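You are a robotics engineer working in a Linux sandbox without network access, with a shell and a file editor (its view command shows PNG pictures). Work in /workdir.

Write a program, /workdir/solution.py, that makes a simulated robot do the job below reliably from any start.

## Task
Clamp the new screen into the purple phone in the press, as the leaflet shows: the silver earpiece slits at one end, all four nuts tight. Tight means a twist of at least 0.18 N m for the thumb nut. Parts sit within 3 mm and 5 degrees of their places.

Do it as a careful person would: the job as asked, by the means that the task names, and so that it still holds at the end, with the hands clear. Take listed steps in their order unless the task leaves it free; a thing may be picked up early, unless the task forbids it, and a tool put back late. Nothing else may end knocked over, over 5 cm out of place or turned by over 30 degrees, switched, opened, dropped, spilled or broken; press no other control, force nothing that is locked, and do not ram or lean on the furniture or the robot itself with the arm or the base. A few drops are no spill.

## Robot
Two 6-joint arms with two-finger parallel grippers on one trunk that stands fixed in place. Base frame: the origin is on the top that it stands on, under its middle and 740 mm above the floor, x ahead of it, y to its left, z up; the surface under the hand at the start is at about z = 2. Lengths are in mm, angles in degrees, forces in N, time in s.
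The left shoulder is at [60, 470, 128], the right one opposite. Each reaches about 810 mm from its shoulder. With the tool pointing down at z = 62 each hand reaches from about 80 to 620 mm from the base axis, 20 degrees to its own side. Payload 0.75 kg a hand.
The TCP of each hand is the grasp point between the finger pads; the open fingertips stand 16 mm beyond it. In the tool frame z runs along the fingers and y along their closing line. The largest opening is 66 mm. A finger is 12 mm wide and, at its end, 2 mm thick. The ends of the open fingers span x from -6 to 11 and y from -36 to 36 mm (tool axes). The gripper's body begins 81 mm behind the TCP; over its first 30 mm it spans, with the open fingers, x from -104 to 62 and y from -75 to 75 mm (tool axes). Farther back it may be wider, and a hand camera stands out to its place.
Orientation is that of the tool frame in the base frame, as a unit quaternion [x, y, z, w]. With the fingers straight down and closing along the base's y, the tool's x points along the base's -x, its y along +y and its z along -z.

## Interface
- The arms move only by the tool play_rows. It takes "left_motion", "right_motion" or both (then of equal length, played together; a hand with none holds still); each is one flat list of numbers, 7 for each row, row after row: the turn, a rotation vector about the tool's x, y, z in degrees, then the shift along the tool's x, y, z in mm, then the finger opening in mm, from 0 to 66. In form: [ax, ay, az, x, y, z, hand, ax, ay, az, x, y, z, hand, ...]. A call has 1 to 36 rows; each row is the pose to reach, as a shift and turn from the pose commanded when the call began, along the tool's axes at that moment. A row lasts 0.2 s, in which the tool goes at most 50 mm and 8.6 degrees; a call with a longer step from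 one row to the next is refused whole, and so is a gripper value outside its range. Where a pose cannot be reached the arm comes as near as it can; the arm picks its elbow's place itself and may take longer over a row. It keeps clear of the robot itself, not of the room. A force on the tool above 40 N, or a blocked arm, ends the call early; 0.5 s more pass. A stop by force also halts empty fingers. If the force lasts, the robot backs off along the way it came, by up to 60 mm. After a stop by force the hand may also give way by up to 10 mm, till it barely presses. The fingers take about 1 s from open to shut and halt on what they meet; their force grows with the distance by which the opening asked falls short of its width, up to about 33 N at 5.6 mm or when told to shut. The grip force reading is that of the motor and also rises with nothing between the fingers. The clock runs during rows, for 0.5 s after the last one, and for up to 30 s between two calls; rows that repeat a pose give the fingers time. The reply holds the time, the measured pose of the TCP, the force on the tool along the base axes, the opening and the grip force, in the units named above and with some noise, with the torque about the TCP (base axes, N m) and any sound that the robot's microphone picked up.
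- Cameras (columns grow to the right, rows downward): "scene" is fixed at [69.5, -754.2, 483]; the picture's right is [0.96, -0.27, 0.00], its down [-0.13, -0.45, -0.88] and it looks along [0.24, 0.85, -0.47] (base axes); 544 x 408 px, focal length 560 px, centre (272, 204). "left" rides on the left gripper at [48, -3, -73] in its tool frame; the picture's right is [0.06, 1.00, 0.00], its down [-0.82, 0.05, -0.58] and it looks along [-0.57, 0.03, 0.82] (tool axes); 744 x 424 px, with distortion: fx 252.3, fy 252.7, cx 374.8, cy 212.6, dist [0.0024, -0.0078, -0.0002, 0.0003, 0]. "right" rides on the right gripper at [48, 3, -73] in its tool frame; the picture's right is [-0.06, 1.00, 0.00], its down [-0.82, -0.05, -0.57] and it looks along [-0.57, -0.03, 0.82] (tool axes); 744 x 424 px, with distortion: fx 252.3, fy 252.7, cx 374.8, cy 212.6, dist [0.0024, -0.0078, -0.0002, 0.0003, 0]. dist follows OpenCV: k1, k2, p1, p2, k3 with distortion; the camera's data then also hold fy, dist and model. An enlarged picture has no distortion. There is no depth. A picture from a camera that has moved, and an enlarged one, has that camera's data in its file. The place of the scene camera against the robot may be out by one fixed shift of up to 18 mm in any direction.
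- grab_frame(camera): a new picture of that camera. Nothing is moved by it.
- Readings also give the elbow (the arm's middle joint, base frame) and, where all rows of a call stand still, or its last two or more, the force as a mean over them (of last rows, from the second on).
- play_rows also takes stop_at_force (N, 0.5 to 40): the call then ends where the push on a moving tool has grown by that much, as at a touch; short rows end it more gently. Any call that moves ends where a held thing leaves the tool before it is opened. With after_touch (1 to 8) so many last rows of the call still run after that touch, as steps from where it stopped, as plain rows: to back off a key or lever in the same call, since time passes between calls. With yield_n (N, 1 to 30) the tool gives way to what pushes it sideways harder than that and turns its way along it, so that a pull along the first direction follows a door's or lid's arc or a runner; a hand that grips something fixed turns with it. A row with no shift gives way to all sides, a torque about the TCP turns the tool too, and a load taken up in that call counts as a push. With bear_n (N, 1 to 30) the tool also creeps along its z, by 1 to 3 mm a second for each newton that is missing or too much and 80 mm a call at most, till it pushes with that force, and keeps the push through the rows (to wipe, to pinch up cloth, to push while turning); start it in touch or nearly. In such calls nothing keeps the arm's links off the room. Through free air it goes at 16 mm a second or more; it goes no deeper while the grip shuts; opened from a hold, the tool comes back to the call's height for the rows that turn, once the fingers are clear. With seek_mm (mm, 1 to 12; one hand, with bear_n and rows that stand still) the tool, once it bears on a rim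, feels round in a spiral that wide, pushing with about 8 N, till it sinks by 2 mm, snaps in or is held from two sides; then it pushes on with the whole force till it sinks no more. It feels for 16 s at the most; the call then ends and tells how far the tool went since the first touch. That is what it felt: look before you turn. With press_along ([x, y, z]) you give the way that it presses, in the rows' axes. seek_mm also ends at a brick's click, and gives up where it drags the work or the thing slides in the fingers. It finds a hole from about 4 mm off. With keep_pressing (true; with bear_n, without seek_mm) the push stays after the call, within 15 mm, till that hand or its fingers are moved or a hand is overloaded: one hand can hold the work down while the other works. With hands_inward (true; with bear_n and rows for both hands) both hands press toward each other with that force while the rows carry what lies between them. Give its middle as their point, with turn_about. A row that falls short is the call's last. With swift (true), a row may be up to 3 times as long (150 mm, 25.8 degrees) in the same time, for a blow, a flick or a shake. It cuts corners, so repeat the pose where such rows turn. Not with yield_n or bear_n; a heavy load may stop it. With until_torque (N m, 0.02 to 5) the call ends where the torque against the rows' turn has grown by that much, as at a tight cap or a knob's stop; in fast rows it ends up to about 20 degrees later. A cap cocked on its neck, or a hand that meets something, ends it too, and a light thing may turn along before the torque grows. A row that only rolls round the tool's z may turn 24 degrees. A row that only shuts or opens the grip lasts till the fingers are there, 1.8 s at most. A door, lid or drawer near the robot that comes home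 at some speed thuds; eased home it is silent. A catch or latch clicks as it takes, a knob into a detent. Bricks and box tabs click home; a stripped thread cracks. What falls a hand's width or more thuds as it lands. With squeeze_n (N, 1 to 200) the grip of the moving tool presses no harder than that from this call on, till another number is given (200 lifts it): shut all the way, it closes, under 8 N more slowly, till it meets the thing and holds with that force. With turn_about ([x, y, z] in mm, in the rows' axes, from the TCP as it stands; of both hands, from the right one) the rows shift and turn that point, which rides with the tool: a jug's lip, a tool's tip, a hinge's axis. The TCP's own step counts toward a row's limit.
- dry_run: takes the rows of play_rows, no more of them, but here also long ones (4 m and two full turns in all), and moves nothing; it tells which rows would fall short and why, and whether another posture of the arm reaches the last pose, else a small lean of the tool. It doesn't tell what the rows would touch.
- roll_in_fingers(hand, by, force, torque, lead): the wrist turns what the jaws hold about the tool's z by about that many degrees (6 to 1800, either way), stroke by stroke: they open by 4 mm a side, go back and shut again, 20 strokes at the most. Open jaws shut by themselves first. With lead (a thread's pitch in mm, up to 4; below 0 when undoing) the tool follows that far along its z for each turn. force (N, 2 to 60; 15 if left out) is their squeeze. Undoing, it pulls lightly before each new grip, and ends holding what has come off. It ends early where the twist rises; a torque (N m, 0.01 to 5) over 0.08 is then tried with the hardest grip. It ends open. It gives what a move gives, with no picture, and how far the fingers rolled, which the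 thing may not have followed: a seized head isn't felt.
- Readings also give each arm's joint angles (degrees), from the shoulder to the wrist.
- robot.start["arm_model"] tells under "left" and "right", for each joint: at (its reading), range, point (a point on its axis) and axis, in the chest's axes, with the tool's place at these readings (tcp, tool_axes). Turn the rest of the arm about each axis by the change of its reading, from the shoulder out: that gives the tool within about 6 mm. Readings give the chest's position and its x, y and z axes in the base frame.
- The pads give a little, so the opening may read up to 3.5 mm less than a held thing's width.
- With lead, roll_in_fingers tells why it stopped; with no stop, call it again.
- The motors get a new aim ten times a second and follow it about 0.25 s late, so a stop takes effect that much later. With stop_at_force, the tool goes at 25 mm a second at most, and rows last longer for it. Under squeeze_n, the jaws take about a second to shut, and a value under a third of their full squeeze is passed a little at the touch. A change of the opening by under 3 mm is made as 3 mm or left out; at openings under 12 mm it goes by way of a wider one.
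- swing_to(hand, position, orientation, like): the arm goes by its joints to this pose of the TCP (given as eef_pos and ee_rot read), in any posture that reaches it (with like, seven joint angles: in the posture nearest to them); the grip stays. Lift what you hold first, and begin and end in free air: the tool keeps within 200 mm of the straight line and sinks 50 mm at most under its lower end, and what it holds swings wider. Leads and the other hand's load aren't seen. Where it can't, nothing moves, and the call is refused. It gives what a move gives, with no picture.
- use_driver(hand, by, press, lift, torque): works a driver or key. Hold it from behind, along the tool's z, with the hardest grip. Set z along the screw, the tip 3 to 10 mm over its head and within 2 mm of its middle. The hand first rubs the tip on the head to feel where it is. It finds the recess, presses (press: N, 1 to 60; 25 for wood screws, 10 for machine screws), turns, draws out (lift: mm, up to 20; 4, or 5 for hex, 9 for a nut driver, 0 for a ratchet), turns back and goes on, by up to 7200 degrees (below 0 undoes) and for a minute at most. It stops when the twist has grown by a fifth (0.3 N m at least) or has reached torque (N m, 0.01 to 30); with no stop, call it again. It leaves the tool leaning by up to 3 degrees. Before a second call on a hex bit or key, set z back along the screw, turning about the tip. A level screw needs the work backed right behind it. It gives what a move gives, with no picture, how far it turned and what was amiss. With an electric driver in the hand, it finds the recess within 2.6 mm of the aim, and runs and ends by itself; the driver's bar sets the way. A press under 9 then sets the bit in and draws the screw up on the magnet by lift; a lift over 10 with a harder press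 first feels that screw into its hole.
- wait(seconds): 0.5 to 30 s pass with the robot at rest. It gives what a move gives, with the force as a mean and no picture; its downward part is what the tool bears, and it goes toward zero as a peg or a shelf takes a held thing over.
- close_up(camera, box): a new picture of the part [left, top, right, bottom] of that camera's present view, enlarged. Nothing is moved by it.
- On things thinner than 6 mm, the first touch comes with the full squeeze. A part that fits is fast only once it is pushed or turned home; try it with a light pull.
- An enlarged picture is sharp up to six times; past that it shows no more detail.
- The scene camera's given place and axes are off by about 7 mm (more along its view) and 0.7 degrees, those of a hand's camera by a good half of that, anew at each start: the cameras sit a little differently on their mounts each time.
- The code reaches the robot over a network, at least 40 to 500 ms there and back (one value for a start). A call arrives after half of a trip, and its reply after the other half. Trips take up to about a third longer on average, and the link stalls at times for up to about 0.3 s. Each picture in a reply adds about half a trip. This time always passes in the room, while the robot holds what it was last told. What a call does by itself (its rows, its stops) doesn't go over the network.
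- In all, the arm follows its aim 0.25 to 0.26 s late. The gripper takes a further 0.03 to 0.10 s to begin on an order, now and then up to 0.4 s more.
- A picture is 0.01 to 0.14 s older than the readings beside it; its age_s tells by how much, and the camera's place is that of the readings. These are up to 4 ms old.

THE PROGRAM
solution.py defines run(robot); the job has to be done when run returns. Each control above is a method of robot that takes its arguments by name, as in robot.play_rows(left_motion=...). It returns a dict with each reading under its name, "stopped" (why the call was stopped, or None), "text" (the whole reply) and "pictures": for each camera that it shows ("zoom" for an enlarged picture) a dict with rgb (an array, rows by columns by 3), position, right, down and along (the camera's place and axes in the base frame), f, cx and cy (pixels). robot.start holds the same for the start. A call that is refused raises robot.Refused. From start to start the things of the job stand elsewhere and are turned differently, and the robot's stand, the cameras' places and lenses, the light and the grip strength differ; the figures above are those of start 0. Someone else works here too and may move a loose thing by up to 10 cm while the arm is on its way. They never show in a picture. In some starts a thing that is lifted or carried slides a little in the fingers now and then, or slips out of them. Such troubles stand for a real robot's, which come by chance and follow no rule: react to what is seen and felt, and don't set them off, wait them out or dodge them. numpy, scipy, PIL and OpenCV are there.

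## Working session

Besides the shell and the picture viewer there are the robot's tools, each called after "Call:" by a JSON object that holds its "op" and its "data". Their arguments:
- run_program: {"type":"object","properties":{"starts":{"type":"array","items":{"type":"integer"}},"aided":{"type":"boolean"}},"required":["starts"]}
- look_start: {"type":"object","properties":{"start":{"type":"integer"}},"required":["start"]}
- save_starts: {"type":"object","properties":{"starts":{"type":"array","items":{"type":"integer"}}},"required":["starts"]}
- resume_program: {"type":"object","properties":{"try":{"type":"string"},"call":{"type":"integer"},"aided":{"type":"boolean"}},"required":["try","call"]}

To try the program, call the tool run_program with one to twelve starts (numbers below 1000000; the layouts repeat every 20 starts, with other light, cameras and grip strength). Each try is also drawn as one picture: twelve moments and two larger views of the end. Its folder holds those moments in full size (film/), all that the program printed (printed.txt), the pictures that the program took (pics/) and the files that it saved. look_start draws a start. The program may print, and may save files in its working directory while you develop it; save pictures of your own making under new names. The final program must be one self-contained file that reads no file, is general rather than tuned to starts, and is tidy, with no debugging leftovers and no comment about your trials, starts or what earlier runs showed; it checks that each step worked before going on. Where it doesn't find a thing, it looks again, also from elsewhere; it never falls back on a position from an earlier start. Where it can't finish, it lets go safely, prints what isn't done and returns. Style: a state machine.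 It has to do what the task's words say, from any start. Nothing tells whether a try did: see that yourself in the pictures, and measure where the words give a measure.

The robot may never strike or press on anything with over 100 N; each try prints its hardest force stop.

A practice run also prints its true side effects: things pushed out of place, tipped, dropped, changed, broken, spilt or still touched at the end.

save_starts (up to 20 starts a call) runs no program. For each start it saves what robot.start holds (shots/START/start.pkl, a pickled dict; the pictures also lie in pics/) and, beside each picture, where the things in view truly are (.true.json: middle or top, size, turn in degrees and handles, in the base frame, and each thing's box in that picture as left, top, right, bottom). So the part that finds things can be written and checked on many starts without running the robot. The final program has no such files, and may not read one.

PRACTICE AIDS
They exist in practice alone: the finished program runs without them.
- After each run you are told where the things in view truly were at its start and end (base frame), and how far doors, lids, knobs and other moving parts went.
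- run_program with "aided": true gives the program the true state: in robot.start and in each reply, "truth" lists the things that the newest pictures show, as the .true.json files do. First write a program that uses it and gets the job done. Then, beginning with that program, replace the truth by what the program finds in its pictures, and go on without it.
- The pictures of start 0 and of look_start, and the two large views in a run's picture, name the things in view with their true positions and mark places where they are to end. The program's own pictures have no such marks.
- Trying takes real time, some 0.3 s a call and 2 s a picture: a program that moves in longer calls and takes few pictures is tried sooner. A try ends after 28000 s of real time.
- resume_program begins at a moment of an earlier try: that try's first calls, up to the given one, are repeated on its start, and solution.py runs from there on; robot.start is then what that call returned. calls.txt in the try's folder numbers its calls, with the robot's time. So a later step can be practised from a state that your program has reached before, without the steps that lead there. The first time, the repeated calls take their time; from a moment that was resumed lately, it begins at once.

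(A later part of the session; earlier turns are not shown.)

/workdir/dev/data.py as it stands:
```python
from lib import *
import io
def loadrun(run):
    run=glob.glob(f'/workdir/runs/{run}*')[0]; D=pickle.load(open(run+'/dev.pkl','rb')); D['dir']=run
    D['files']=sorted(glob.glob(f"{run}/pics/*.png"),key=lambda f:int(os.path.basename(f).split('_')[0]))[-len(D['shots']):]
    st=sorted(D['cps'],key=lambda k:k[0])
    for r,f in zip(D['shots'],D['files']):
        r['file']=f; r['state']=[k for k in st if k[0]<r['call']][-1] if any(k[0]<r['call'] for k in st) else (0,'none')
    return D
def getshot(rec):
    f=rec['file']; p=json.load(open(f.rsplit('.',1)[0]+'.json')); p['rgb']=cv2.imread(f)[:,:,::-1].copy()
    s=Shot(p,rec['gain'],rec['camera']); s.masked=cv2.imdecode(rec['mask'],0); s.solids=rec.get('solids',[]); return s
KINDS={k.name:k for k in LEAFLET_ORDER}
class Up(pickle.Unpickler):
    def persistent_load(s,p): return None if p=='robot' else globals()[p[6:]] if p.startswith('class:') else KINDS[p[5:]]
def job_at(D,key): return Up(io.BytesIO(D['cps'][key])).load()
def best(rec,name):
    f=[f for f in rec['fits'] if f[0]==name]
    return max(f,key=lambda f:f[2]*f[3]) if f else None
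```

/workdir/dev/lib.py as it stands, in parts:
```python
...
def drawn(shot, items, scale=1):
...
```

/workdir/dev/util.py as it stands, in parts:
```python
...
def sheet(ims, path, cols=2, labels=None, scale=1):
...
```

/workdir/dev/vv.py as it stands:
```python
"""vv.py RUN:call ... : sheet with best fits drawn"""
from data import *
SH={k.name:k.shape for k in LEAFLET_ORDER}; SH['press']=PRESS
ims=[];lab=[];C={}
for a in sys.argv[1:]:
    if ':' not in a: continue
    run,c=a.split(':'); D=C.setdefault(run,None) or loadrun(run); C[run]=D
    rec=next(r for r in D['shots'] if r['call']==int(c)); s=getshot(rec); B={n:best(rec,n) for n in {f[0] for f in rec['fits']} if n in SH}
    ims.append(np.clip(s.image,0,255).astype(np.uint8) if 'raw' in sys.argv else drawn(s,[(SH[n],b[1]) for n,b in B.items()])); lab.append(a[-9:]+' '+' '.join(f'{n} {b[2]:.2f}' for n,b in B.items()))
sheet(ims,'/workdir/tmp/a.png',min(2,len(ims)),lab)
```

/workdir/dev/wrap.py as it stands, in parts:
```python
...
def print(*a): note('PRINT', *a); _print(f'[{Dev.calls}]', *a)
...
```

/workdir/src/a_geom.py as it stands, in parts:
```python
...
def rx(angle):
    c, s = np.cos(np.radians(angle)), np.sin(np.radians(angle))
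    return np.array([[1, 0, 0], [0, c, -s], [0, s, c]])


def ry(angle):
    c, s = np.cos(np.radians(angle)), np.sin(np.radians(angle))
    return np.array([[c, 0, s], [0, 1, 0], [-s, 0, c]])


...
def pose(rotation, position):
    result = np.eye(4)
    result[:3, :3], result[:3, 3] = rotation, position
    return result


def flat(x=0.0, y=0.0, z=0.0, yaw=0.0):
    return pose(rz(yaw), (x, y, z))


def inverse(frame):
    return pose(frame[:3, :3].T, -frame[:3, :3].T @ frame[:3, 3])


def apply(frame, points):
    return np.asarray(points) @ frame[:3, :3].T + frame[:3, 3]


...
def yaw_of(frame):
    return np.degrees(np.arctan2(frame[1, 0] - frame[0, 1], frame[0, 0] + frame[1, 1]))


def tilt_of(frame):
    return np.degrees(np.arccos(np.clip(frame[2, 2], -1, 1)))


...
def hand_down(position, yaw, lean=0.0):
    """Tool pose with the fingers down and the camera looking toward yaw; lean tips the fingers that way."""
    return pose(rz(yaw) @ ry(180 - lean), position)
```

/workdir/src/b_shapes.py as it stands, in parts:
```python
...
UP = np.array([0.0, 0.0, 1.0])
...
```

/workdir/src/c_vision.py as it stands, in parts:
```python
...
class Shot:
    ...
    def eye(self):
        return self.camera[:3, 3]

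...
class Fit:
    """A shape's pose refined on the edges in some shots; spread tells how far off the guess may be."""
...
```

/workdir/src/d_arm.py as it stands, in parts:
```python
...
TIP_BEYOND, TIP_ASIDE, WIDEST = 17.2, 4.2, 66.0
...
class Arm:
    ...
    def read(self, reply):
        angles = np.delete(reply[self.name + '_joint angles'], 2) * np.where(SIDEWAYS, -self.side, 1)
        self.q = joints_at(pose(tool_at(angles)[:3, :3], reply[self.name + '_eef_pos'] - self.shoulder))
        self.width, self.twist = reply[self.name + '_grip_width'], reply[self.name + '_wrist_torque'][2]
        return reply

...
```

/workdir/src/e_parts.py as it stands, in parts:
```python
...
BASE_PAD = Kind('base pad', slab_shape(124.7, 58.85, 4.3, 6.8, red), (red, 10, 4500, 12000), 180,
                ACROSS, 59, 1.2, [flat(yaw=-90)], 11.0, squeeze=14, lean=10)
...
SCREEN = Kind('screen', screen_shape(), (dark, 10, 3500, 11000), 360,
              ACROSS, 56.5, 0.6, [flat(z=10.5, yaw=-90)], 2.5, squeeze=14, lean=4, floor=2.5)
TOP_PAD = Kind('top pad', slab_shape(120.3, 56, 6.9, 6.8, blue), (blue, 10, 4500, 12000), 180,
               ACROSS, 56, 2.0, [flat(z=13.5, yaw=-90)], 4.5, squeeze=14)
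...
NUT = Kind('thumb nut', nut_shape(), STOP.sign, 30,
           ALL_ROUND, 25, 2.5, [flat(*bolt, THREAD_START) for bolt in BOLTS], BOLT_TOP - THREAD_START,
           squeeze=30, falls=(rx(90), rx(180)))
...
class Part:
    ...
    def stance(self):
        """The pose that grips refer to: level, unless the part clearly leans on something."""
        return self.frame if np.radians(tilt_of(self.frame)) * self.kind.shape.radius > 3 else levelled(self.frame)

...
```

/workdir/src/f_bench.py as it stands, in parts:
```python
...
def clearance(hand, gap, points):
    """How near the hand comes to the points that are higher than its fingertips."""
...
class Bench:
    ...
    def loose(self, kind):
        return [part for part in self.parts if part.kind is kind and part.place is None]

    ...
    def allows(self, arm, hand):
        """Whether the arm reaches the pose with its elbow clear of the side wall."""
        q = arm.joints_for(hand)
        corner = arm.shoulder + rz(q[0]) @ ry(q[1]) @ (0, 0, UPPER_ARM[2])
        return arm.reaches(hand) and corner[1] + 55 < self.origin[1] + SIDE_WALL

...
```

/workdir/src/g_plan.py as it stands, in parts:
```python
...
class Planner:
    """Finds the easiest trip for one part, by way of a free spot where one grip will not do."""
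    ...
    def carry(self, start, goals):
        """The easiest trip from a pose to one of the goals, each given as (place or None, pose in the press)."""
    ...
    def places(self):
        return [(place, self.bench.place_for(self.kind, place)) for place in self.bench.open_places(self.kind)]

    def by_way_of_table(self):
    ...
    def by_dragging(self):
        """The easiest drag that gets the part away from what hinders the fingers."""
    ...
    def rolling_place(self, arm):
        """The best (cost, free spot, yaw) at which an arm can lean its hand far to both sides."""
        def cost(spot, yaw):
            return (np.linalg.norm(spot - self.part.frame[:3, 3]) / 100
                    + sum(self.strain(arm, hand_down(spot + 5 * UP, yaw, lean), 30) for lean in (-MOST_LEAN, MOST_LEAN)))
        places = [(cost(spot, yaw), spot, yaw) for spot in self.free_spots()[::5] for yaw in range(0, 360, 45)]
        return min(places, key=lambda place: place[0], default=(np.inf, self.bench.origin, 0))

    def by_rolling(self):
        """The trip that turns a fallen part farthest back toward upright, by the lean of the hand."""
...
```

```bash
cd /workdir; grep -E "PRINT|STATE approach" runs/035_start51/notes.txt | cut -c1-170 | tail -24; echo; grep -E "PRINT|STATE approach" runs/035_start50/notes.txt | cut -c1-150 | sed -n '8,16p;36,48p'
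```

```text
[304 550] STATE approach pressure plate left place 0 cost 6.7 lean 20 shift None at [ 1.41 -2.44]
[315 574] PRINT Setback in bring: INJECTED drop of pressure plate at [ -18. -229.   53.]
[319 580] PRINT Looking for the pressure plate again.
[323 591] STATE approach pressure plate left place 0 cost 4.4 lean 10 shift None at [-0.   -2.95]
[348 640] STATE approach spacer left place 1 cost 1.3 lean 0 shift None at [-0. -3.]
[373 683] STATE approach spacer left place 0 cost 1.4 lean 0 shift None at [ 2.6 -1.5]
[396 719] STATE approach spacer left place 2 cost 1.5 lean 0 shift None at [ 2.6 -1.5]
[417 756] STATE approach spacer left place 3 cost 1.8 lean 0 shift None at [ 1.5 -2.6]
[445 804] STATE approach thumb nut left place 0 cost 1.6 lean 0 shift None at [-0. -3.]
[455 828] PRINT Setback in bring: INJECTED drop of thumb nut at [39. 17. 61.]
[459 834] PRINT Looking for the thumb nut again.
[462 838] STATE approach thumb nut left place 0 cost 4.1 lean 10 shift None at [-2.95  0.  ]
[485 883] STATE approach thumb nut left place 1 cost 5.2 lean 20 shift None at [ 1.41 -2.44]
[510 925] STATE approach thumb nut right place 2 cost 5.2 lean 20 shift None at [1.41 2.44]
[526 958] PRINT Setback in align: INJECTED drop of thumb nut at [-45. -30.  58.]
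[529 962] PRINT Setback in recover: the right arm was stopped: stopped in row 6 (right hand): the held thing left the tool; the commanded pose is now the measured one
[533 968] PRINT Looking for the thumb nut again.
[538 978] STATE approach thumb nut left place 2 cost 1.5 lean 0 shift None at [-0. -3.]
[543 995] STATE approach thumb nut left place 3 cost 10.8 lean 10 shift None at [0.   2.95]
[556 1027] PRINT Setback in align: the thumb nut is not seen in the fingers
[561 1033] PRINT Setback in align: the thumb nut is not seen in the fingers
[566 1040] PRINT Setback in align: the thumb nut is not seen in the fingers
[571 1046] PRINT Setback in align: the thumb nut is not seen in the fingers
[581 1070] STATE approach thumb nut left place 3 cost 10.8 lean 20 shift None at [ 1.41 -2.44]

[208 340] STATE approach base pad left place 0 cost 8.3 lean 4 shift None at [-2.99  0.  ]
[214 349] STATE approach phone left place 0 cost 4.8 lean 4 shift None at [2.99 0.  ]
[223 366] PRINT Setback in bring: INJECTED drop of phone at [53. 64. 60.]
[227 372] PRINT Looking for the phone again.
[230 375] STATE approach phone left place 0 cost 4.7 lean 4 shift None at [2.99 0.  ]
[238 392] PRINT Setback in grasp: the fingers did not get down beside the phone
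[240 395] STATE approach phone left place 0 cost 6.2 lean 4 shift None at [2.99 0.  ]
[250 408] PRINT Setback in grasp: the fingers did not get down beside the phone
[252 411] STATE approach phone left place 0 cost 7.7 lean 4 shift None at [2.99 0.  ]
[362 596] STATE approach phone left place None cost 12.8 lean 10 shift None at [2.95 0.  ]
[371 614] PRINT Setback in grasp: the fingers did not get down beside the phone
[373 617] STATE approach phone left place None cost 13.9 lean 10 shift None at [-2.95  0.  ]
[385 640] PRINT Setback in grasp: the fingers did not get down beside the phone
[387 643] STATE approach phone left place None cost 14.8 lean 0 shift None at [-22.   0.]
[404 677] STATE approach phone left place 0 cost 4.5 lean 4 shift None at [2.99 0.  ]
[430 713] STATE approach screen left place 0 cost 3.8 lean 0 shift None at [3. 0.]
[439 728] PRINT Setback in grasp: the left arm was stopped: stopped in row 3 (left hand): the held thing left the tool; the commanded pose is now the 
[443 734] PRINT Looking for the screen again.
[450 753] STATE approach screen right place 0 cost 4.1 lean 4 shift None at [-2.99  0.  ]
[462 781] PRINT Setback in bring: INJECTED drop of screen at [ 90. -53.  62.]
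[466 789] PRINT Looking for the screen again.
[474 814] STATE approach screen right place 0 cost 4.1 lean 4 shift None at [-2.99  0.  ]
```

```bash
cd /workdir/dev; python3 - <<'EOF'
from data import *
for r,a,b in (('035_start52',194,225),('035_start53',540,552),('035_start53',665,673),('035_start51',548,561),('035_start50',227,238)):
    D=loadrun(r); print(r,[(s['call'],s['state'][1]) for s in D['shots'] if a<=s['call']<=b])
EOF
cd ..; n=$(grep -n "^\[191 347\] STATE approach" runs/035_start52/notes.txt | cut -d: -f1); sed -n "$n,+34p" runs/035_start52/notes.txt | grep -E "locate|MIS|PRINT|sink|wiggle" | cut -c1-150; sed -n '/^\[230 375\] STATE app/,/^\[238 392\] PRINT/p' runs/035_start50/notes.txt | cut -c1-170; sed -n '/^\[543 995\] STATE app/,/^\[556 1027\] PRINT/p' runs/035_start51/notes.txt | cut -c1-170 | head -24
```

```text
035_start52 [(194, 'approach'), (196, 'approach'), (203, 'align'), (204, 'align'), (206, 'align'), (207, 'align'), (214, 'inspect'), (215, 'inspect'), (219, 'approach'), (221, 'approach')]
035_start53 [(542, 'seek'), (543, 'seek'), (545, 'approach'), (547, 'approach')]
035_start53 [(671, 'seek'), (672, 'seek')]
035_start51 [(555, 'align'), (556, 'align'), (560, 'align'), (561, 'align')]
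035_start50 [(229, 'seek'), (230, 'seek'), (232, 'approach'), (234, 'approach')]
[194 362]   locate corner stop q0.99 n85 [222.06  47.04  18.26] gap [ 0.68 -0.56  0.06 -1.17  0.95  0.19] tilt 0.3
[196 364]   locate corner stop q1.00 n86 [222.24  47.16  18.46] gap [-0.21 -0.01  0.04  0.19  0.12  0.2 ] tilt 0.3
[198 368]   sink z 23.5 miss [ 0.25 -0.04 -0.49  0.63 -0.13  1.  ] F [0.0, 1.2, 2.7] w 39.1
[203 381]   locate corner stop q1.00 n66 [237.91 -37.7   42.73] gap [-0.3   0.33  0.1   0.38  0.09 -0.17] tilt 0.3
[206 384]   locate corner stop q1.00 n65 [238.33 -37.48  29.73] gap [-0.03 -0.02 -0.01  0.   -0.02 -0.04] tilt 0.2
[210 390]   sink z 28.4 miss [ 0.12  0.02  0.43  0.35 -0.3   0.15] F [-0.2, 0.9, 2.4] w 26.2
[211 391]   sink z 22.9 miss [ 0.15 -0.02  0.45  0.2   0.17  0.87] F [-1.8, 1.7, 4.6] w 26.2
[211 391]   MIS insert corner stop [ 0.33 -0.65  0.15  0.45] [ 0.25  0.21 -0.65]
[214 395]   locate corner stop q0.95 n82 [238.38 -37.95  18.22] gap [ 0.04 -0.5   0.04 -0.12  1.02  0.32] tilt 0.5
[215 395]   MIS inspect corner stop [0.25 0.04 0.57 0.37] [0.18 0.17 0.04]
[230 375] STATE approach phone left place 0 cost 4.7 lean 4 shift None at [2.99 0.  ]
[231 384]   move l 13 to [275.2 186.1  57. ] dq [ 14.1   9.8  23.4 -15.4 -32.8  49.7] miss [-0.1  -0.12 -0.04  0.6  -1.36  1.31] F [2.2, -1.4, 0.8] w 66.0
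[232 384]   locate phone q0.93 n197 [274.47 189.85  14.43] gap [ 0.16  6.07 -0.51  0.38 -0.35  0.81] tilt 16.6
[233 386]   move l 2 to [274.7 186.6  31.3] dq [ 2.4  6.  -1.4 -4.2  1.5  5. ] miss [-0.    0.07  0.17 -0.49 -0.44  0.84] F [0.0, 0.2, -0.6] w 66.0
[234 386]   locate phone q0.89 n188 [274.21 190.17  14.48] gap [-0.01  0.35  0.05 -0.26  0.31  0.05] tilt 16.9
[235 388]   hover 1 miss [ 0.04  0.03 -0.32  0.34 -0.72  0.14] trim [ 0.08 -0.25  0.16 -0.06 -0.07  0.01] F [0.1, -1.0, 3.1]
[235 388] STATE grasp
[236 390]   sink z 17.1 miss [-0.12  0.02 -0.04  0.59 -0.85  2.75] F [2.2, -0.8, 11.6] w 65.3
[237 391]   sink z 15.6 miss [-0.17 -0.07 -0.01  0.72 -0.98  4.26] F [2.1, 0.5, 13.3] w 65.1
[238 392]   sink z 14.1 miss [-0.23 -0.01  0.05  0.8  -0.99  5.75] F [-0.8, 2.5, 15.1] w 65.1
[238 392] PRINT Setback in grasp: the fingers did not get down beside the phone
[543 995] STATE approach thumb nut left place 3 cost 10.8 lean 10 shift None at [0.   2.95]
[544 1003]   move l 27 to [298.9 141.5  99.8] dq [  19.3   -4.8    6.7   -7.8   -9.  -143. ] miss [-0.46  0.02 -0.19 -0.89 -1.54  1.43] F [-0.1, -0.6, -0.1] w 37.0
[545 1003]   locate thumb nut q0.98 n89 [297.16 138.76  49.12] gap [ 0.61 -0.25  0.73 -2.51 -1.37 -0.02] tilt 0.3
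[546 1005]   move l 2 to [299.  140.7  72.2] dq [-0.4  1.9  3.   0.2 -4.7 -0.8] miss [-0.1   0.11  0.17  1.69 -1.04 -0.15] F [1.0, -0.2, -0.9] w 37.0
[547 1005]   locate thumb nut q0.98 n89 [297.05 139.06  49.13] gap [ 0.   -0.08 -0.08 -0.11  0.3   0.01] tilt 0.4
[549 1009]   hover 2 miss [-0.14  0.23  0.06 -0.19  0.57  0.1 ] trim [-0.02 -0.19  0.23  0.28  0.1   0.06] F [-1.0, -0.5, 2.5]
[549 1009] STATE grasp
[550 1011]   sink z 52.2 miss [-0.02  0.12  0.34  1.2  -0.18  0.39] F [0.2, -0.6, 2.7] w 37.0
[551 1012]   fingers (0,) {'squeeze_n': 30} w 24.8 grip 31.8
[552 1014]   move l 4 to [293.3 142.2  60.7] dq [-0.  -1.7 -1.8  0.4  3.5 -0.6] miss [  1.05   1.06   0.17  -3.22   0.71 -11.02] F [1.6, -3.2, -12.9] w 24.8
[552 1014] STATE bring
[554 1027]   move l 52 to [284.1 104.3  85.7] dq [-10.5   0.5  -5.6  14.2   2.1 280.9] miss [0.04 0.02 0.72 2.48 0.85 1.44] F [0.4, 0.9, -1.6] w 24.8
[554 1027] STATE align
[555 1027]   locate thumb nut q0.19 n15 [286.63 102.73  84.25] gap [ 2.05  0.65 -0.48 -0.02 -0.1   1.16] tilt 2.2
[556 1027]   locate thumb nut q0.23 n17 [286.57 102.58  84.11] gap [ 1.01  0.93 -0.17 -0.09 -0.24  1.02] tilt 1.4
[556 1027]   locate thumb nut q0.21 n16 [287.66 101.95  81.19] gap [ 0.43  1.01 -0.2   0.4  -0.53  2.04] tilt 1.1
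[556 1027]   locate thumb nut q0.28 n24 [298.12  98.07  75.99] gap [ 1.01  1.98 -0.01 10.26 -4.08  0.78] tilt 2.3
[556 1027]   locate thumb nut q0.19 n15 [287.71 102.13  84.67] gap [ 0.13  0.33 -0.53  0.76 -0.53  1.14] tilt 7.6
[556 1027]   locate thumb nut q0.15 n13 [286.68 102.78  78.26] gap [ 0.05  0.31  0.12 -0.87  0.45 -1.33] tilt 7.7
[556 1027]   locate thumb nut q0.19 n17 [302.87  91.29  77.25] gap [  0.51  -1.15  -0.48  14.72 -10.69   1.6 ] tilt 8.8
[556 1027]   locate thumb nut q0.21 n14 [286.86 103.06  84.61] gap [0.7  0.04 0.14 0.55 0.04 1.91] tilt 8.4
[556 1027]   locate thumb nut q0.23 n17 [297.1   98.88  81.19] gap [-0.19  0.38 -0.51 10.18 -3.8   2.43] tilt 8.3
[556 1027]   locate thumb nut q0.29 n22 [296.88  98.76  75.35] gap [ 0.31  0.17 -0.12  9.35 -3.58  0.52] tilt 8.3
[556 1027]   locate thumb nut q0.15 n14 [275.37 112.92  83.69] gap [  1.49   1.01   0.18 -11.81  10.39  -0.31] tilt 14.4
```

```bash
cd /workdir/dev && python3 vv.py 035_start52:214 035_start53:547 035_start53:672 035_start51:547 035_start51:556 035_start50:232
```

```text
(no output)
```

View /workdir/tmp/a.png

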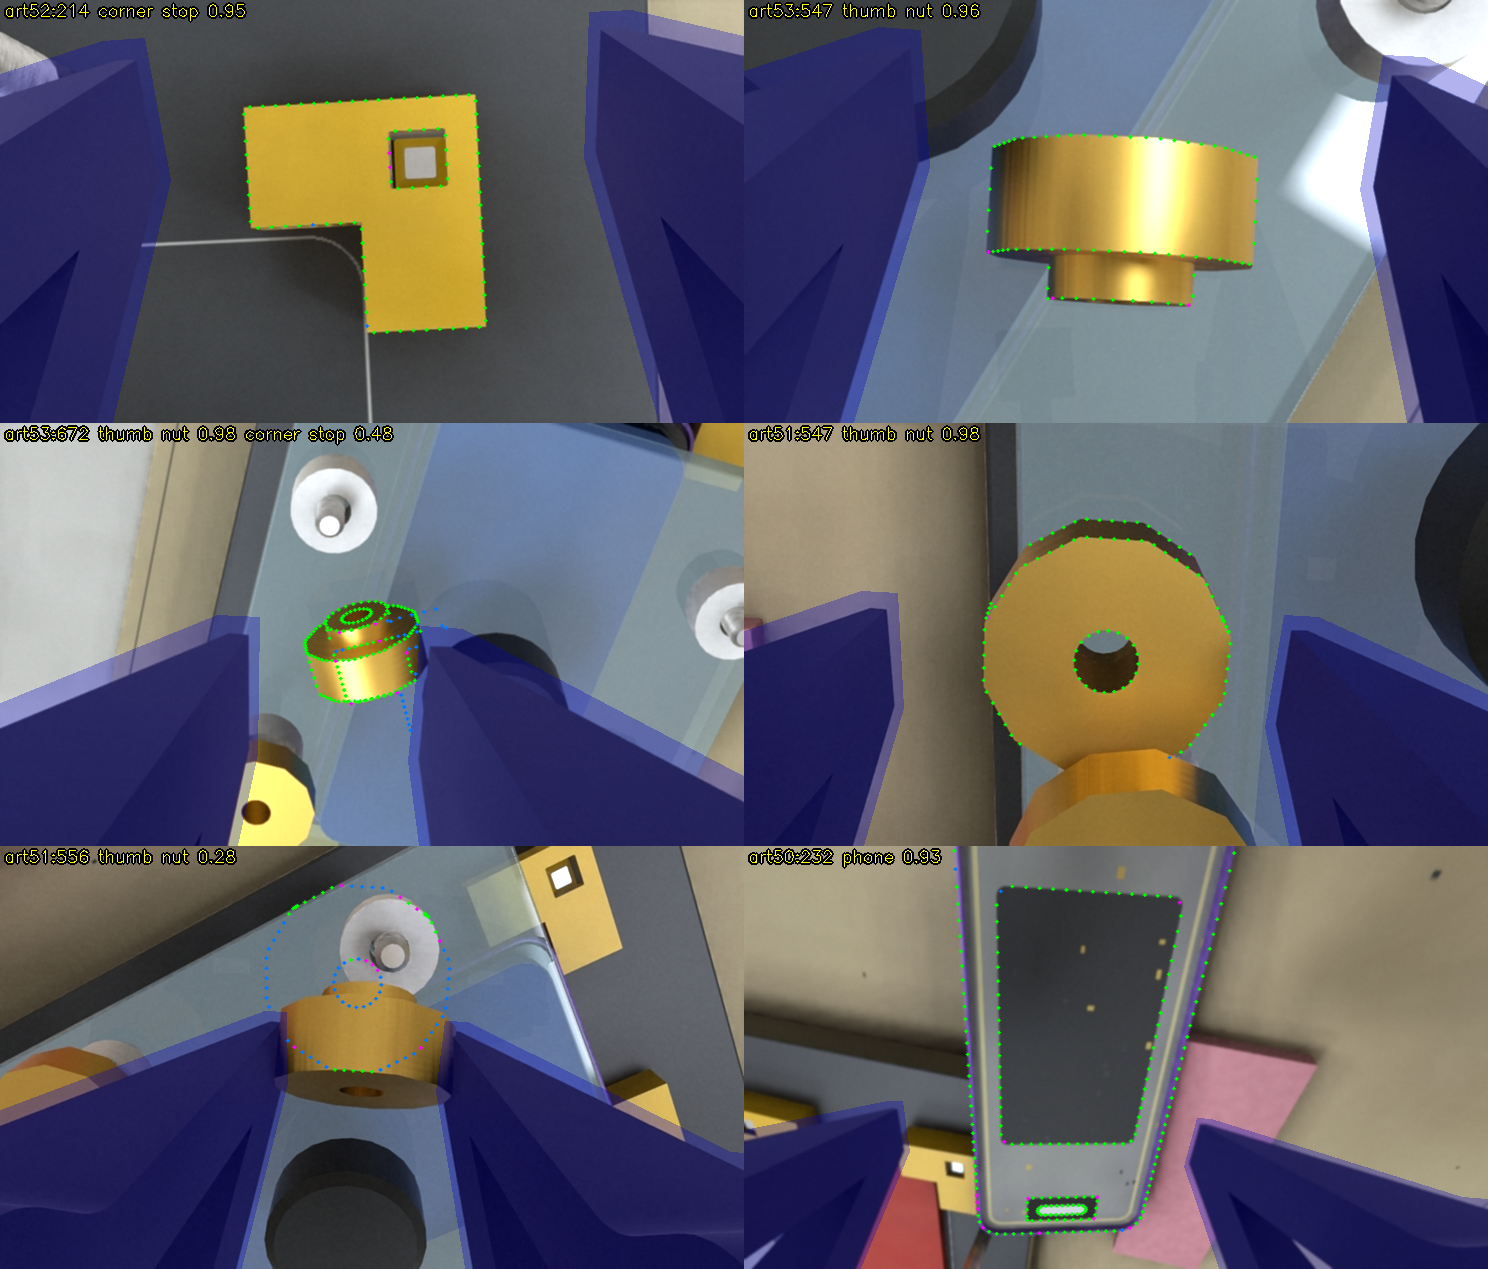

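```bash
cd /workdir/dev; cat > t_nocarry.py <<'EOF'
from data import *
import time
for r,kind in (('035_start53',NUT),('035_start55',SCREEN)):
    D=loadrun(r); k=[k for k in D['cps'] if k[1]=='choose'][-1]; job=job_at(D,k); B=job.bench
    for p in B.loose(kind):
        f=inverse(B.press)@p.frame; print(r,k,f[:3,3],'tilt',tilt_of(f),'axis',f[:3,2],'yaw',yaw_of(f),'fallen',p.fallen)
        P=Planner(B,p); t=time.time()
        if p.fallen:
            print(' roll',P.by_rolling().cost,[P.rolling_place(a)[0] for a in B.arms])
            start=p.frame; centre = apply(start, kind.shape.middle - 5 * UP); bearing = np.degrees(np.arctan2(start[1, 2], start[0, 2]))
            depth = min(centre[2] - apply(start, kind.shape.points)[:, 2].min() - 4.5, 4.5)
            for yaw in (0,180): print([ (round(clearance(h,37,P.obstacles),1),[int(B.allows(a,h)) for a in B.arms]) for h in [hand_down(centre, bearing + yaw, lean) @ flat(-TIP_ASIDE, 0, depth) for lean in np.linspace(-38,38,5)]])
        else:
            print(' direct',P.carry(p.stance,P.places()).cost,'table',P.by_way_of_table().cost,'drag',P.by_dragging().cost,time.time()-t)
            print([round(clearance(p.stance@g,66,P.obstacles),1) for g,o in kind.grips])
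EOF
python3 t_nocarry.py | sed 's/np.float64//g'
```

```text
035_start53 (672, 'choose') [-34.32  11.72  43.53] tilt 90.05654982318129 axis [ 0.48 -0.88 -0.  ] yaw 23.15603703560614 fallen True
 roll inf [(2.5960780040229823), (2.6158005178228625)]
[((0.0), [1, 1]), ((0.0), [1, 1]), ((0.0), [1, 1]), ((0.0), [1, 1]), ((0.0), [1, 0])]
[((0.0), [1, 0]), ((0.0), [1, 1]), ((0.0), [1, 1]), ((0.0), [1, 1]), ((0.0), [1, 1])]
035_start53 (672, 'choose') [-34.3   11.11  42.82] tilt 89.86455912748642 axis [ 0.49 -0.87  0.  ] yaw 23.63674950389035 fallen True
 roll inf [(2.5993582195978), (2.607655781371739)]
[((0.0), [1, 1]), ((0.0), [1, 1]), ((0.0), [1, 1]), ((0.0), [1, 1]), ((0.0), [1, 0])]
[((0.0), [1, 0]), ((0.0), [1, 1]), ((0.0), [1, 1]), ((0.0), [1, 1]), ((0.0), [1, 1])]
035_start55 (563, 'choose') [ 12.17 -43.06   2.56] tilt 5.108336378762864 axis [-0.03  0.08  1.  ] yaw -85.42463153988334 fallen False
 direct inf table inf drag inf 0.9526882171630859
[(0.0), (0.0), (0.0), (0.0), (0.0), (0.0), (0.0), (0.0), (0.0), (0.0), (0.0), (0.0), (0.0), (0.0), (0.0), (0.0), (0.0), (0.0)]
```

```bash
cd /workdir; sed -n '/^\[557 915\] PRINT/,$p' runs/035_start55/notes.txt | cut -c1-150; cd dev; python3 - <<'EOF'
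from data import *
D=loadrun('035_start55'); rec=next(r for r in D['shots'] if r['call']==563); s=getshot(rec); print(s.eye, s.f)
for n,f,q,c,g,sp in rec['fits']:
    if q>0.6: print(n,f[:3,3],round(tilt_of(f),1),round(q,2),c,g[2,3])
EOF
```

```text
[557 915] PRINT Looking for the screen again.
[558 918] ODD play_rows {'stops so far': '3, the hardest at 57 N'}
[558 918]   move l 7 to [223.2  95.1 228.7] dq [  0.4 -10.4 -10.2  -0.2  20.2 -22.6] miss [ 0.28  0.28  0.15 -0.58  0.69 -1.35] F [-2.6, 2.9, -3.2] w 
[560 918]   locate screen q0.15 n4 [248.98  46.87   4.98] gap [  1.65   0.15 176.25   4.78  -0.82   1.98] tilt 1.1
[560 918]   locate screen q0.23 n13 [245.59  52.87  13.66] gap [ 0.07 -1.08 -2.02  2.69  2.23  0.66] tilt 1.1
[560 918]   locate screen q0.72 n69 [218.13  38.26  22.85] gap [ -2.32  -3.44 -84.75 -23.46 -15.34  -0.15] tilt 3.8
[560 918]   locate screen q0.89 n85 [218.31  41.87  29.92] gap [ -1.69  -2.16 -84.95 -21.97 -14.68  -3.08] tilt 2.5
[560 918]   locate screen q0.69 n67 [218.75  45.63  41.32] gap [  3.25   7.18 -85.65 -20.22 -13.87  -1.68] tilt 7.2
[560 918]   locate screen q0.52 n53 [217.96  61.57  48.3 ] gap [ -1.7    0.56 -85.22 -19.71  -0.89  -4.7 ] tilt 1.6
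[560 918]   locate screen q0.37 n50 [215.57  84.31  55.64] gap [  4.06  13.12  94.94 -20.79  18.91  -7.36] tilt 12.2
[560 918]   locate screen q0.32 n38 [210.74  83.25  78.67] gap [ -2.45  -2.9  -89.07 -24.32  14.9    5.67] tilt 3.4
[561 930] ODD play_rows {'stops so far': '3, the hardest at 57 N'}
[561 930]   move l 19 to [204.8  42.4 232.4] dq [ -5.1   9.1 -13.5  -0.1   3.4 -95. ] miss [-0.32 -0.04 -0.14  1.74  0.69  2.43] F [0.4, -0.5, 0.3] w 
[563 930]   locate screen q0.70 n40 [250.68  36.76   3.08] gap [  0.48   0.84 -89.38   1.21 -25.19   0.08] tilt 0.9
[563 930]   locate screen q0.77 n41 [248.18  41.37   9.69] gap [  2.29   3.06 -88.31   1.57 -19.35  -3.31] tilt 3.5
[563 930]   locate screen q0.86 n120 [220.87  38.63  20.56] gap [ -2.39  -5.08 -85.24 -22.89 -20.85  -2.44] tilt 5.1
[563 930]   locate screen q0.86 n120 [219.25  39.85  31.25] gap [ -0.07   0.63 -84.97 -21.66 -18.39  -1.75] tilt 0.6
[563 930]   locate screen q0.81 n113 [218.2   40.33  32.95] gap [ -8.07   1.23 -85.41 -19.85 -16.68 -10.05] tilt 7.4
[563 930]   locate screen q0.66 n92 [217.58  41.58  45.47] gap [  2.9    1.9  -84.63 -17.63 -14.19  -7.53] tilt 3.2
[563 930]   locate screen q0.57 n80 [212.31  44.98  68.66] gap [ -9.55  11.13 -84.06 -20.05  -9.55   5.66] tilt 13.4
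[563 930]   locate screen q0.44 n62 [212.67  45.11  68.23] gap [ -6.88   8.62 -86.07 -16.83  -8.19  -4.77] tilt 10.0
[563 930] STATE choose
[563 930] STATE finish
[564 942] ODD play_rows {'stops so far': '3, the hardest at 57 N'}
[564 942]   move l 19 to [362.1 470.  239.1] dq [ 71.  -29.9  37.4   0.6  -6.2  94.6] miss [ 0.09 -0.25  0.17  2.06 -0.02  1.12] F [2.8, -0.9, 1.2] w 
[564 942] PRINT Not done: 1 x screen to place, 1 x top pad to place, 1 x pressure plate to place, 4 x spacer to place, 4 x thumb nut to place, 4 x thu
[158.6   22.56 324.58] 429.8
screen [250.68  36.76   3.08] 0.9 0.7 40 2.9999999999999885
screen [248.18  41.37   9.69] 3.5 0.77 41 12.99999999999999
screen [248.18  41.37   9.69] 3.5 0.77 41 12.99999999999999
screen [218.59  39.92  30.54] 6.3 0.81 113 22.99999999999999
screen [219.35  39.77  30.93] 0.9 0.85 119 22.99999999999999
screen [220.87  38.63  20.56] 5.1 0.86 120 22.99999999999999
screen [218.37  40.12  31.78] 6.9 0.82 115 32.999999999999986
screen [219.25  39.85  31.25] 0.6 0.86 120 32.999999999999986
screen [218.37  40.18  32.11] 6.4 0.81 113 32.999999999999986
screen [218.2   40.33  32.95] 7.4 0.81 113 42.999999999999986
screen [219.45  38.87  33.67] 8.4 0.71 100 42.999999999999986
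screen [218.32  41.26  41.39] 3.2 0.61 86 42.999999999999986
screen [217.61  41.56  45.35] 3.2 0.64 90 52.999999999999986
screen [217.58  41.58  45.47] 3.2 0.66 92 52.999999999999986
```

```bash
cd /workdir/dev; cat > t_two.py <<'EOF'
from data import *
import time
CASES={'46':('035_start46',BASE_PAD,(192,201)),'56':('035_start56',TOP_PAD,(297,301)),'54':('035_start54',TOP_PAD,(328,332)),'55':('035_start55',SCREEN,(560,563))}
ims=[]
for key in sys.argv[1:]:
    r,kind,calls=CASES[key]; D=loadrun(r); recs=[next(x for x in D['shots'] if x['call']==c) for c in calls]; shots=[getshot(x) for x in recs]
    t=time.time(); found=[]
    for rec,shot in zip(recs,shots):
        gs={round(f[4][2,3]):f for f in rec['fits'] if f[0]==kind.name}
        for n,f,q,c,g,sp in rec['fits']:
            if n==kind.name and q>0.3:
                fit=Fit(shots,kind.shape,f,(30,30,10,20,20,20),reaches=(24,16,12,8,4,2)); found.append((fit.merit,fit.quality,fit.frame))
    found.sort(key=lambda e:-e[0]); print(key,len(found),time.time()-t)
    for m,q,f in found[:6]: print('  ',round(m),round(q,2),f[:3,3],'tilt',round(tilt_of(f)),'z in part',f[2,:3])
    ims+=[drawn(s,[(kind.shape,found[0][2])]) for s in shots]
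sheet(ims,'/workdir/tmp/a.png',2)
EOF
python3 t_two.py 46 56 54 55
```

```text
46 40 0.7913568019866943
   157 0.86 [275.7   92.7   39.72] tilt 44 z in part [0.02 0.7  0.72]
   157 0.86 [275.7   92.7   39.72] tilt 44 z in part [-0.02 -0.7   0.72]
   157 0.86 [275.7   92.7   39.72] tilt 44 z in part [-0.02 -0.7   0.72]
   78 0.62 [276.52  92.38  29.46] tilt 14 z in part [-0.1   0.21  0.97]
   78 0.62 [276.52  92.38  29.46] tilt 14 z in part [ 0.1  -0.21  0.97]
   78 0.62 [276.53  92.38  29.43] tilt 14 z in part [ 0.1  -0.21  0.97]
56 37 0.716127872467041
   50 0.53 [331.53 -18.9   52.05] tilt 35 z in part [ 0.51 -0.25  0.82]
   49 0.53 [330.84 -18.53  55.1 ] tilt 35 z in part [ 0.52 -0.24  0.82]
   49 0.53 [330.85 -18.54  55.01] tilt 35 z in part [ 0.52 -0.24  0.82]
   48 0.52 [331.74 -17.69  49.89] tilt 33 z in part [ 0.47 -0.27  0.84]
   48 0.52 [331.69 -17.62  50.08] tilt 33 z in part [ 0.47 -0.27  0.84]
   48 0.52 [331.63 -17.59  50.23] tilt 33 z in part [ 0.47 -0.27  0.84]
54 38 0.7597870826721191
   152 0.94 [191.17  94.77  49.37] tilt 54 z in part [0.8  0.01 0.59]
   151 0.94 [191.18  94.78  49.44] tilt 54 z in part [0.8  0.01 0.59]
   151 0.94 [191.18  94.78  49.42] tilt 54 z in part [0.8  0.01 0.59]
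   151 0.94 [191.17  94.77  49.37] tilt 54 z in part [0.8  0.01 0.59]
   151 0.94 [191.18  94.79  49.46] tilt 54 z in part [0.8  0.01 0.59]
   151 0.94 [191.18  94.79  49.46] tilt 54 z in part [0.8  0.01 0.59]
55 34 0.8099260330200195
   157 0.82 [218.37  40.14  31.86] tilt 7 z in part [ 0.05 -0.11  0.99]
   157 0.82 [218.36  40.13  31.87] tilt 7 z in part [ 0.05 -0.11  0.99]
   155 0.81 [218.37  40.14  31.85] tilt 7 z in part [ 0.05 -0.11  0.99]
   155 0.81 [218.37  40.13  31.85] tilt 7 z in part [ 0.05 -0.11  0.99]
   155 0.81 [218.37  40.13  31.84] tilt 7 z in part [ 0.05 -0.11  0.99]
   155 0.81 [218.37  40.13  31.84] tilt 7 z in part [ 0.05 -0.11  0.99]
```

View /workdir/tmp/a.png

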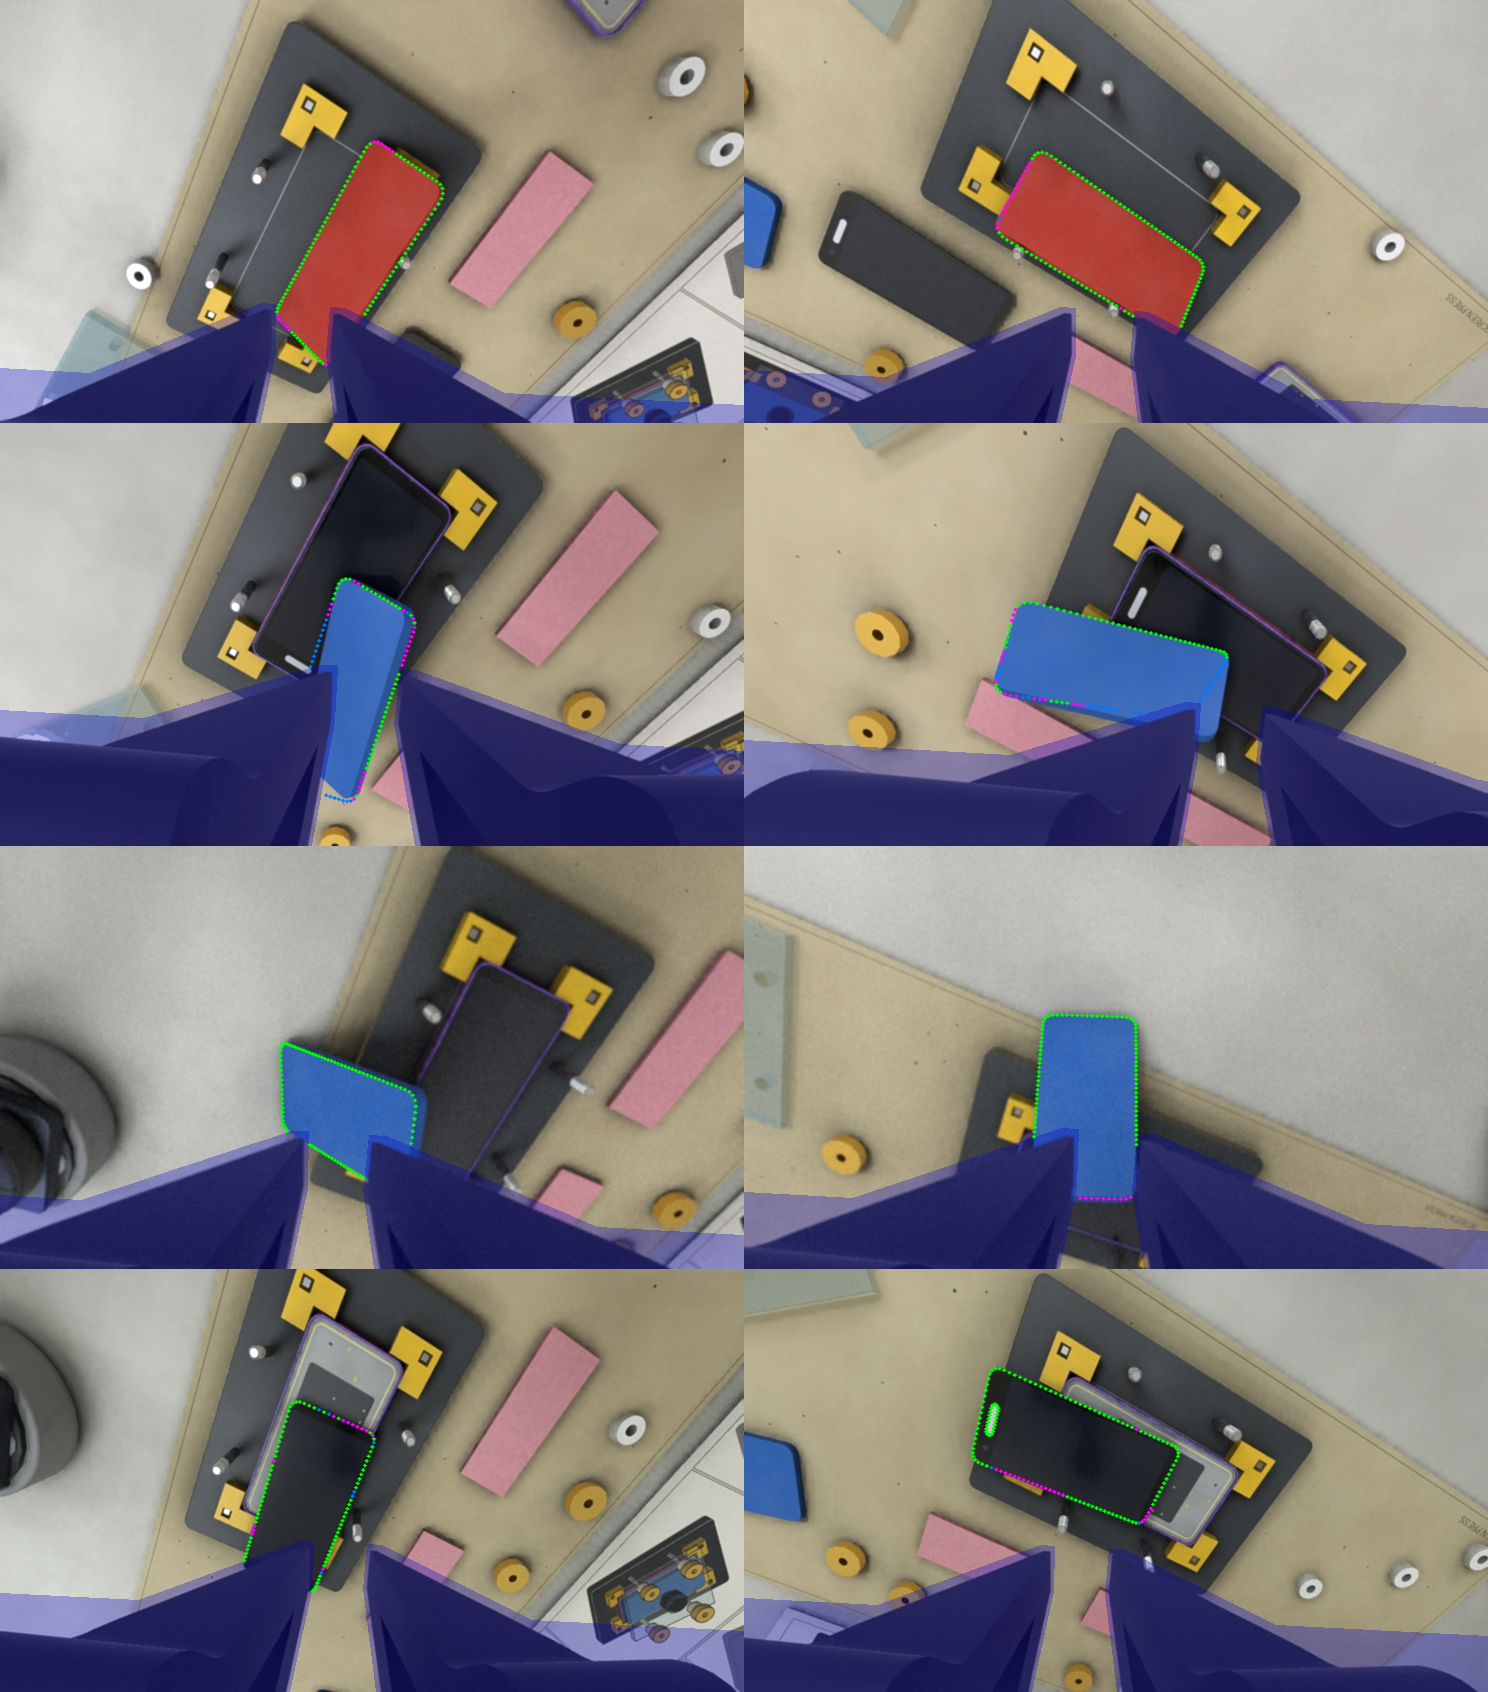

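```bash
cd /workdir/dev; python3 - <<'EOF'
s=open('t_two.py').read()
s=s.replace("""        for n,f,q,c,g,sp in rec['fits']:
            if n==kind.name and q>0.3:
                fit=Fit(shots,kind.shape,f,(30,30,10,20,20,20),reaches=(24,16,12,8,4,2)); found.append((fit.merit,fit.quality,fit.frame))""",
"""        for lv in gs:
          n,f,q,c,g,sp=max((x for x in rec['fits'] if x[0]==kind.name and round(x[4][2,3])==lv),key=lambda x:x[2]*x[3])
          for rot in (np.eye(3),rx(35),rx(-35),ry(35),ry(-35)):
                fit=Fit(shots,kind.shape,f@pose(rot,(0,0,0)),(30,30,10,20,20,20),reaches=(24,16,12,8,4,2)); found.append((fit.merit,fit.quality,fit.frame))""")
s=s.replace("for m,q,f in found[:6]: print(","print([round(m) for m,q,f in found[:14]])\n    for m,q,f in found[:1]: print(")
open('t_two.py','w').write(s)
EOF
python3 t_two.py 46 56 54 55
```

```text
46 80 1.535783052444458
[157, 157, 157, 157, 157, 157, 157, 157, 157, 157, 157, 157, 157, 157]
   157 0.86 [275.7   92.7   39.73] tilt 44 z in part [0.02 0.7  0.72]
56 80 1.5575530529022217
[134, 134, 134, 132, 132, 132, 132, 132, 132, 132, 131, 131, 131, 131]
   134 0.85 [338.32 -15.01  53.63] tilt 44 z in part [-0.02  0.7   0.71]
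54 80 1.5631568431854248
[151, 151, 151, 151, 151, 151, 151, 151, 151, 151, 151, 151, 151, 137]
   151 0.94 [191.18  94.78  49.42] tilt 54 z in part [0.8  0.   0.59]
55 85 1.879363775253296
[159, 159, 157, 157, 157, 157, 157, 157, 157, 155, 155, 155, 155, 155]
   159 0.82 [218.37  40.11  31.8 ] tilt 7 z in part [ 0.05 -0.11  0.99]
```

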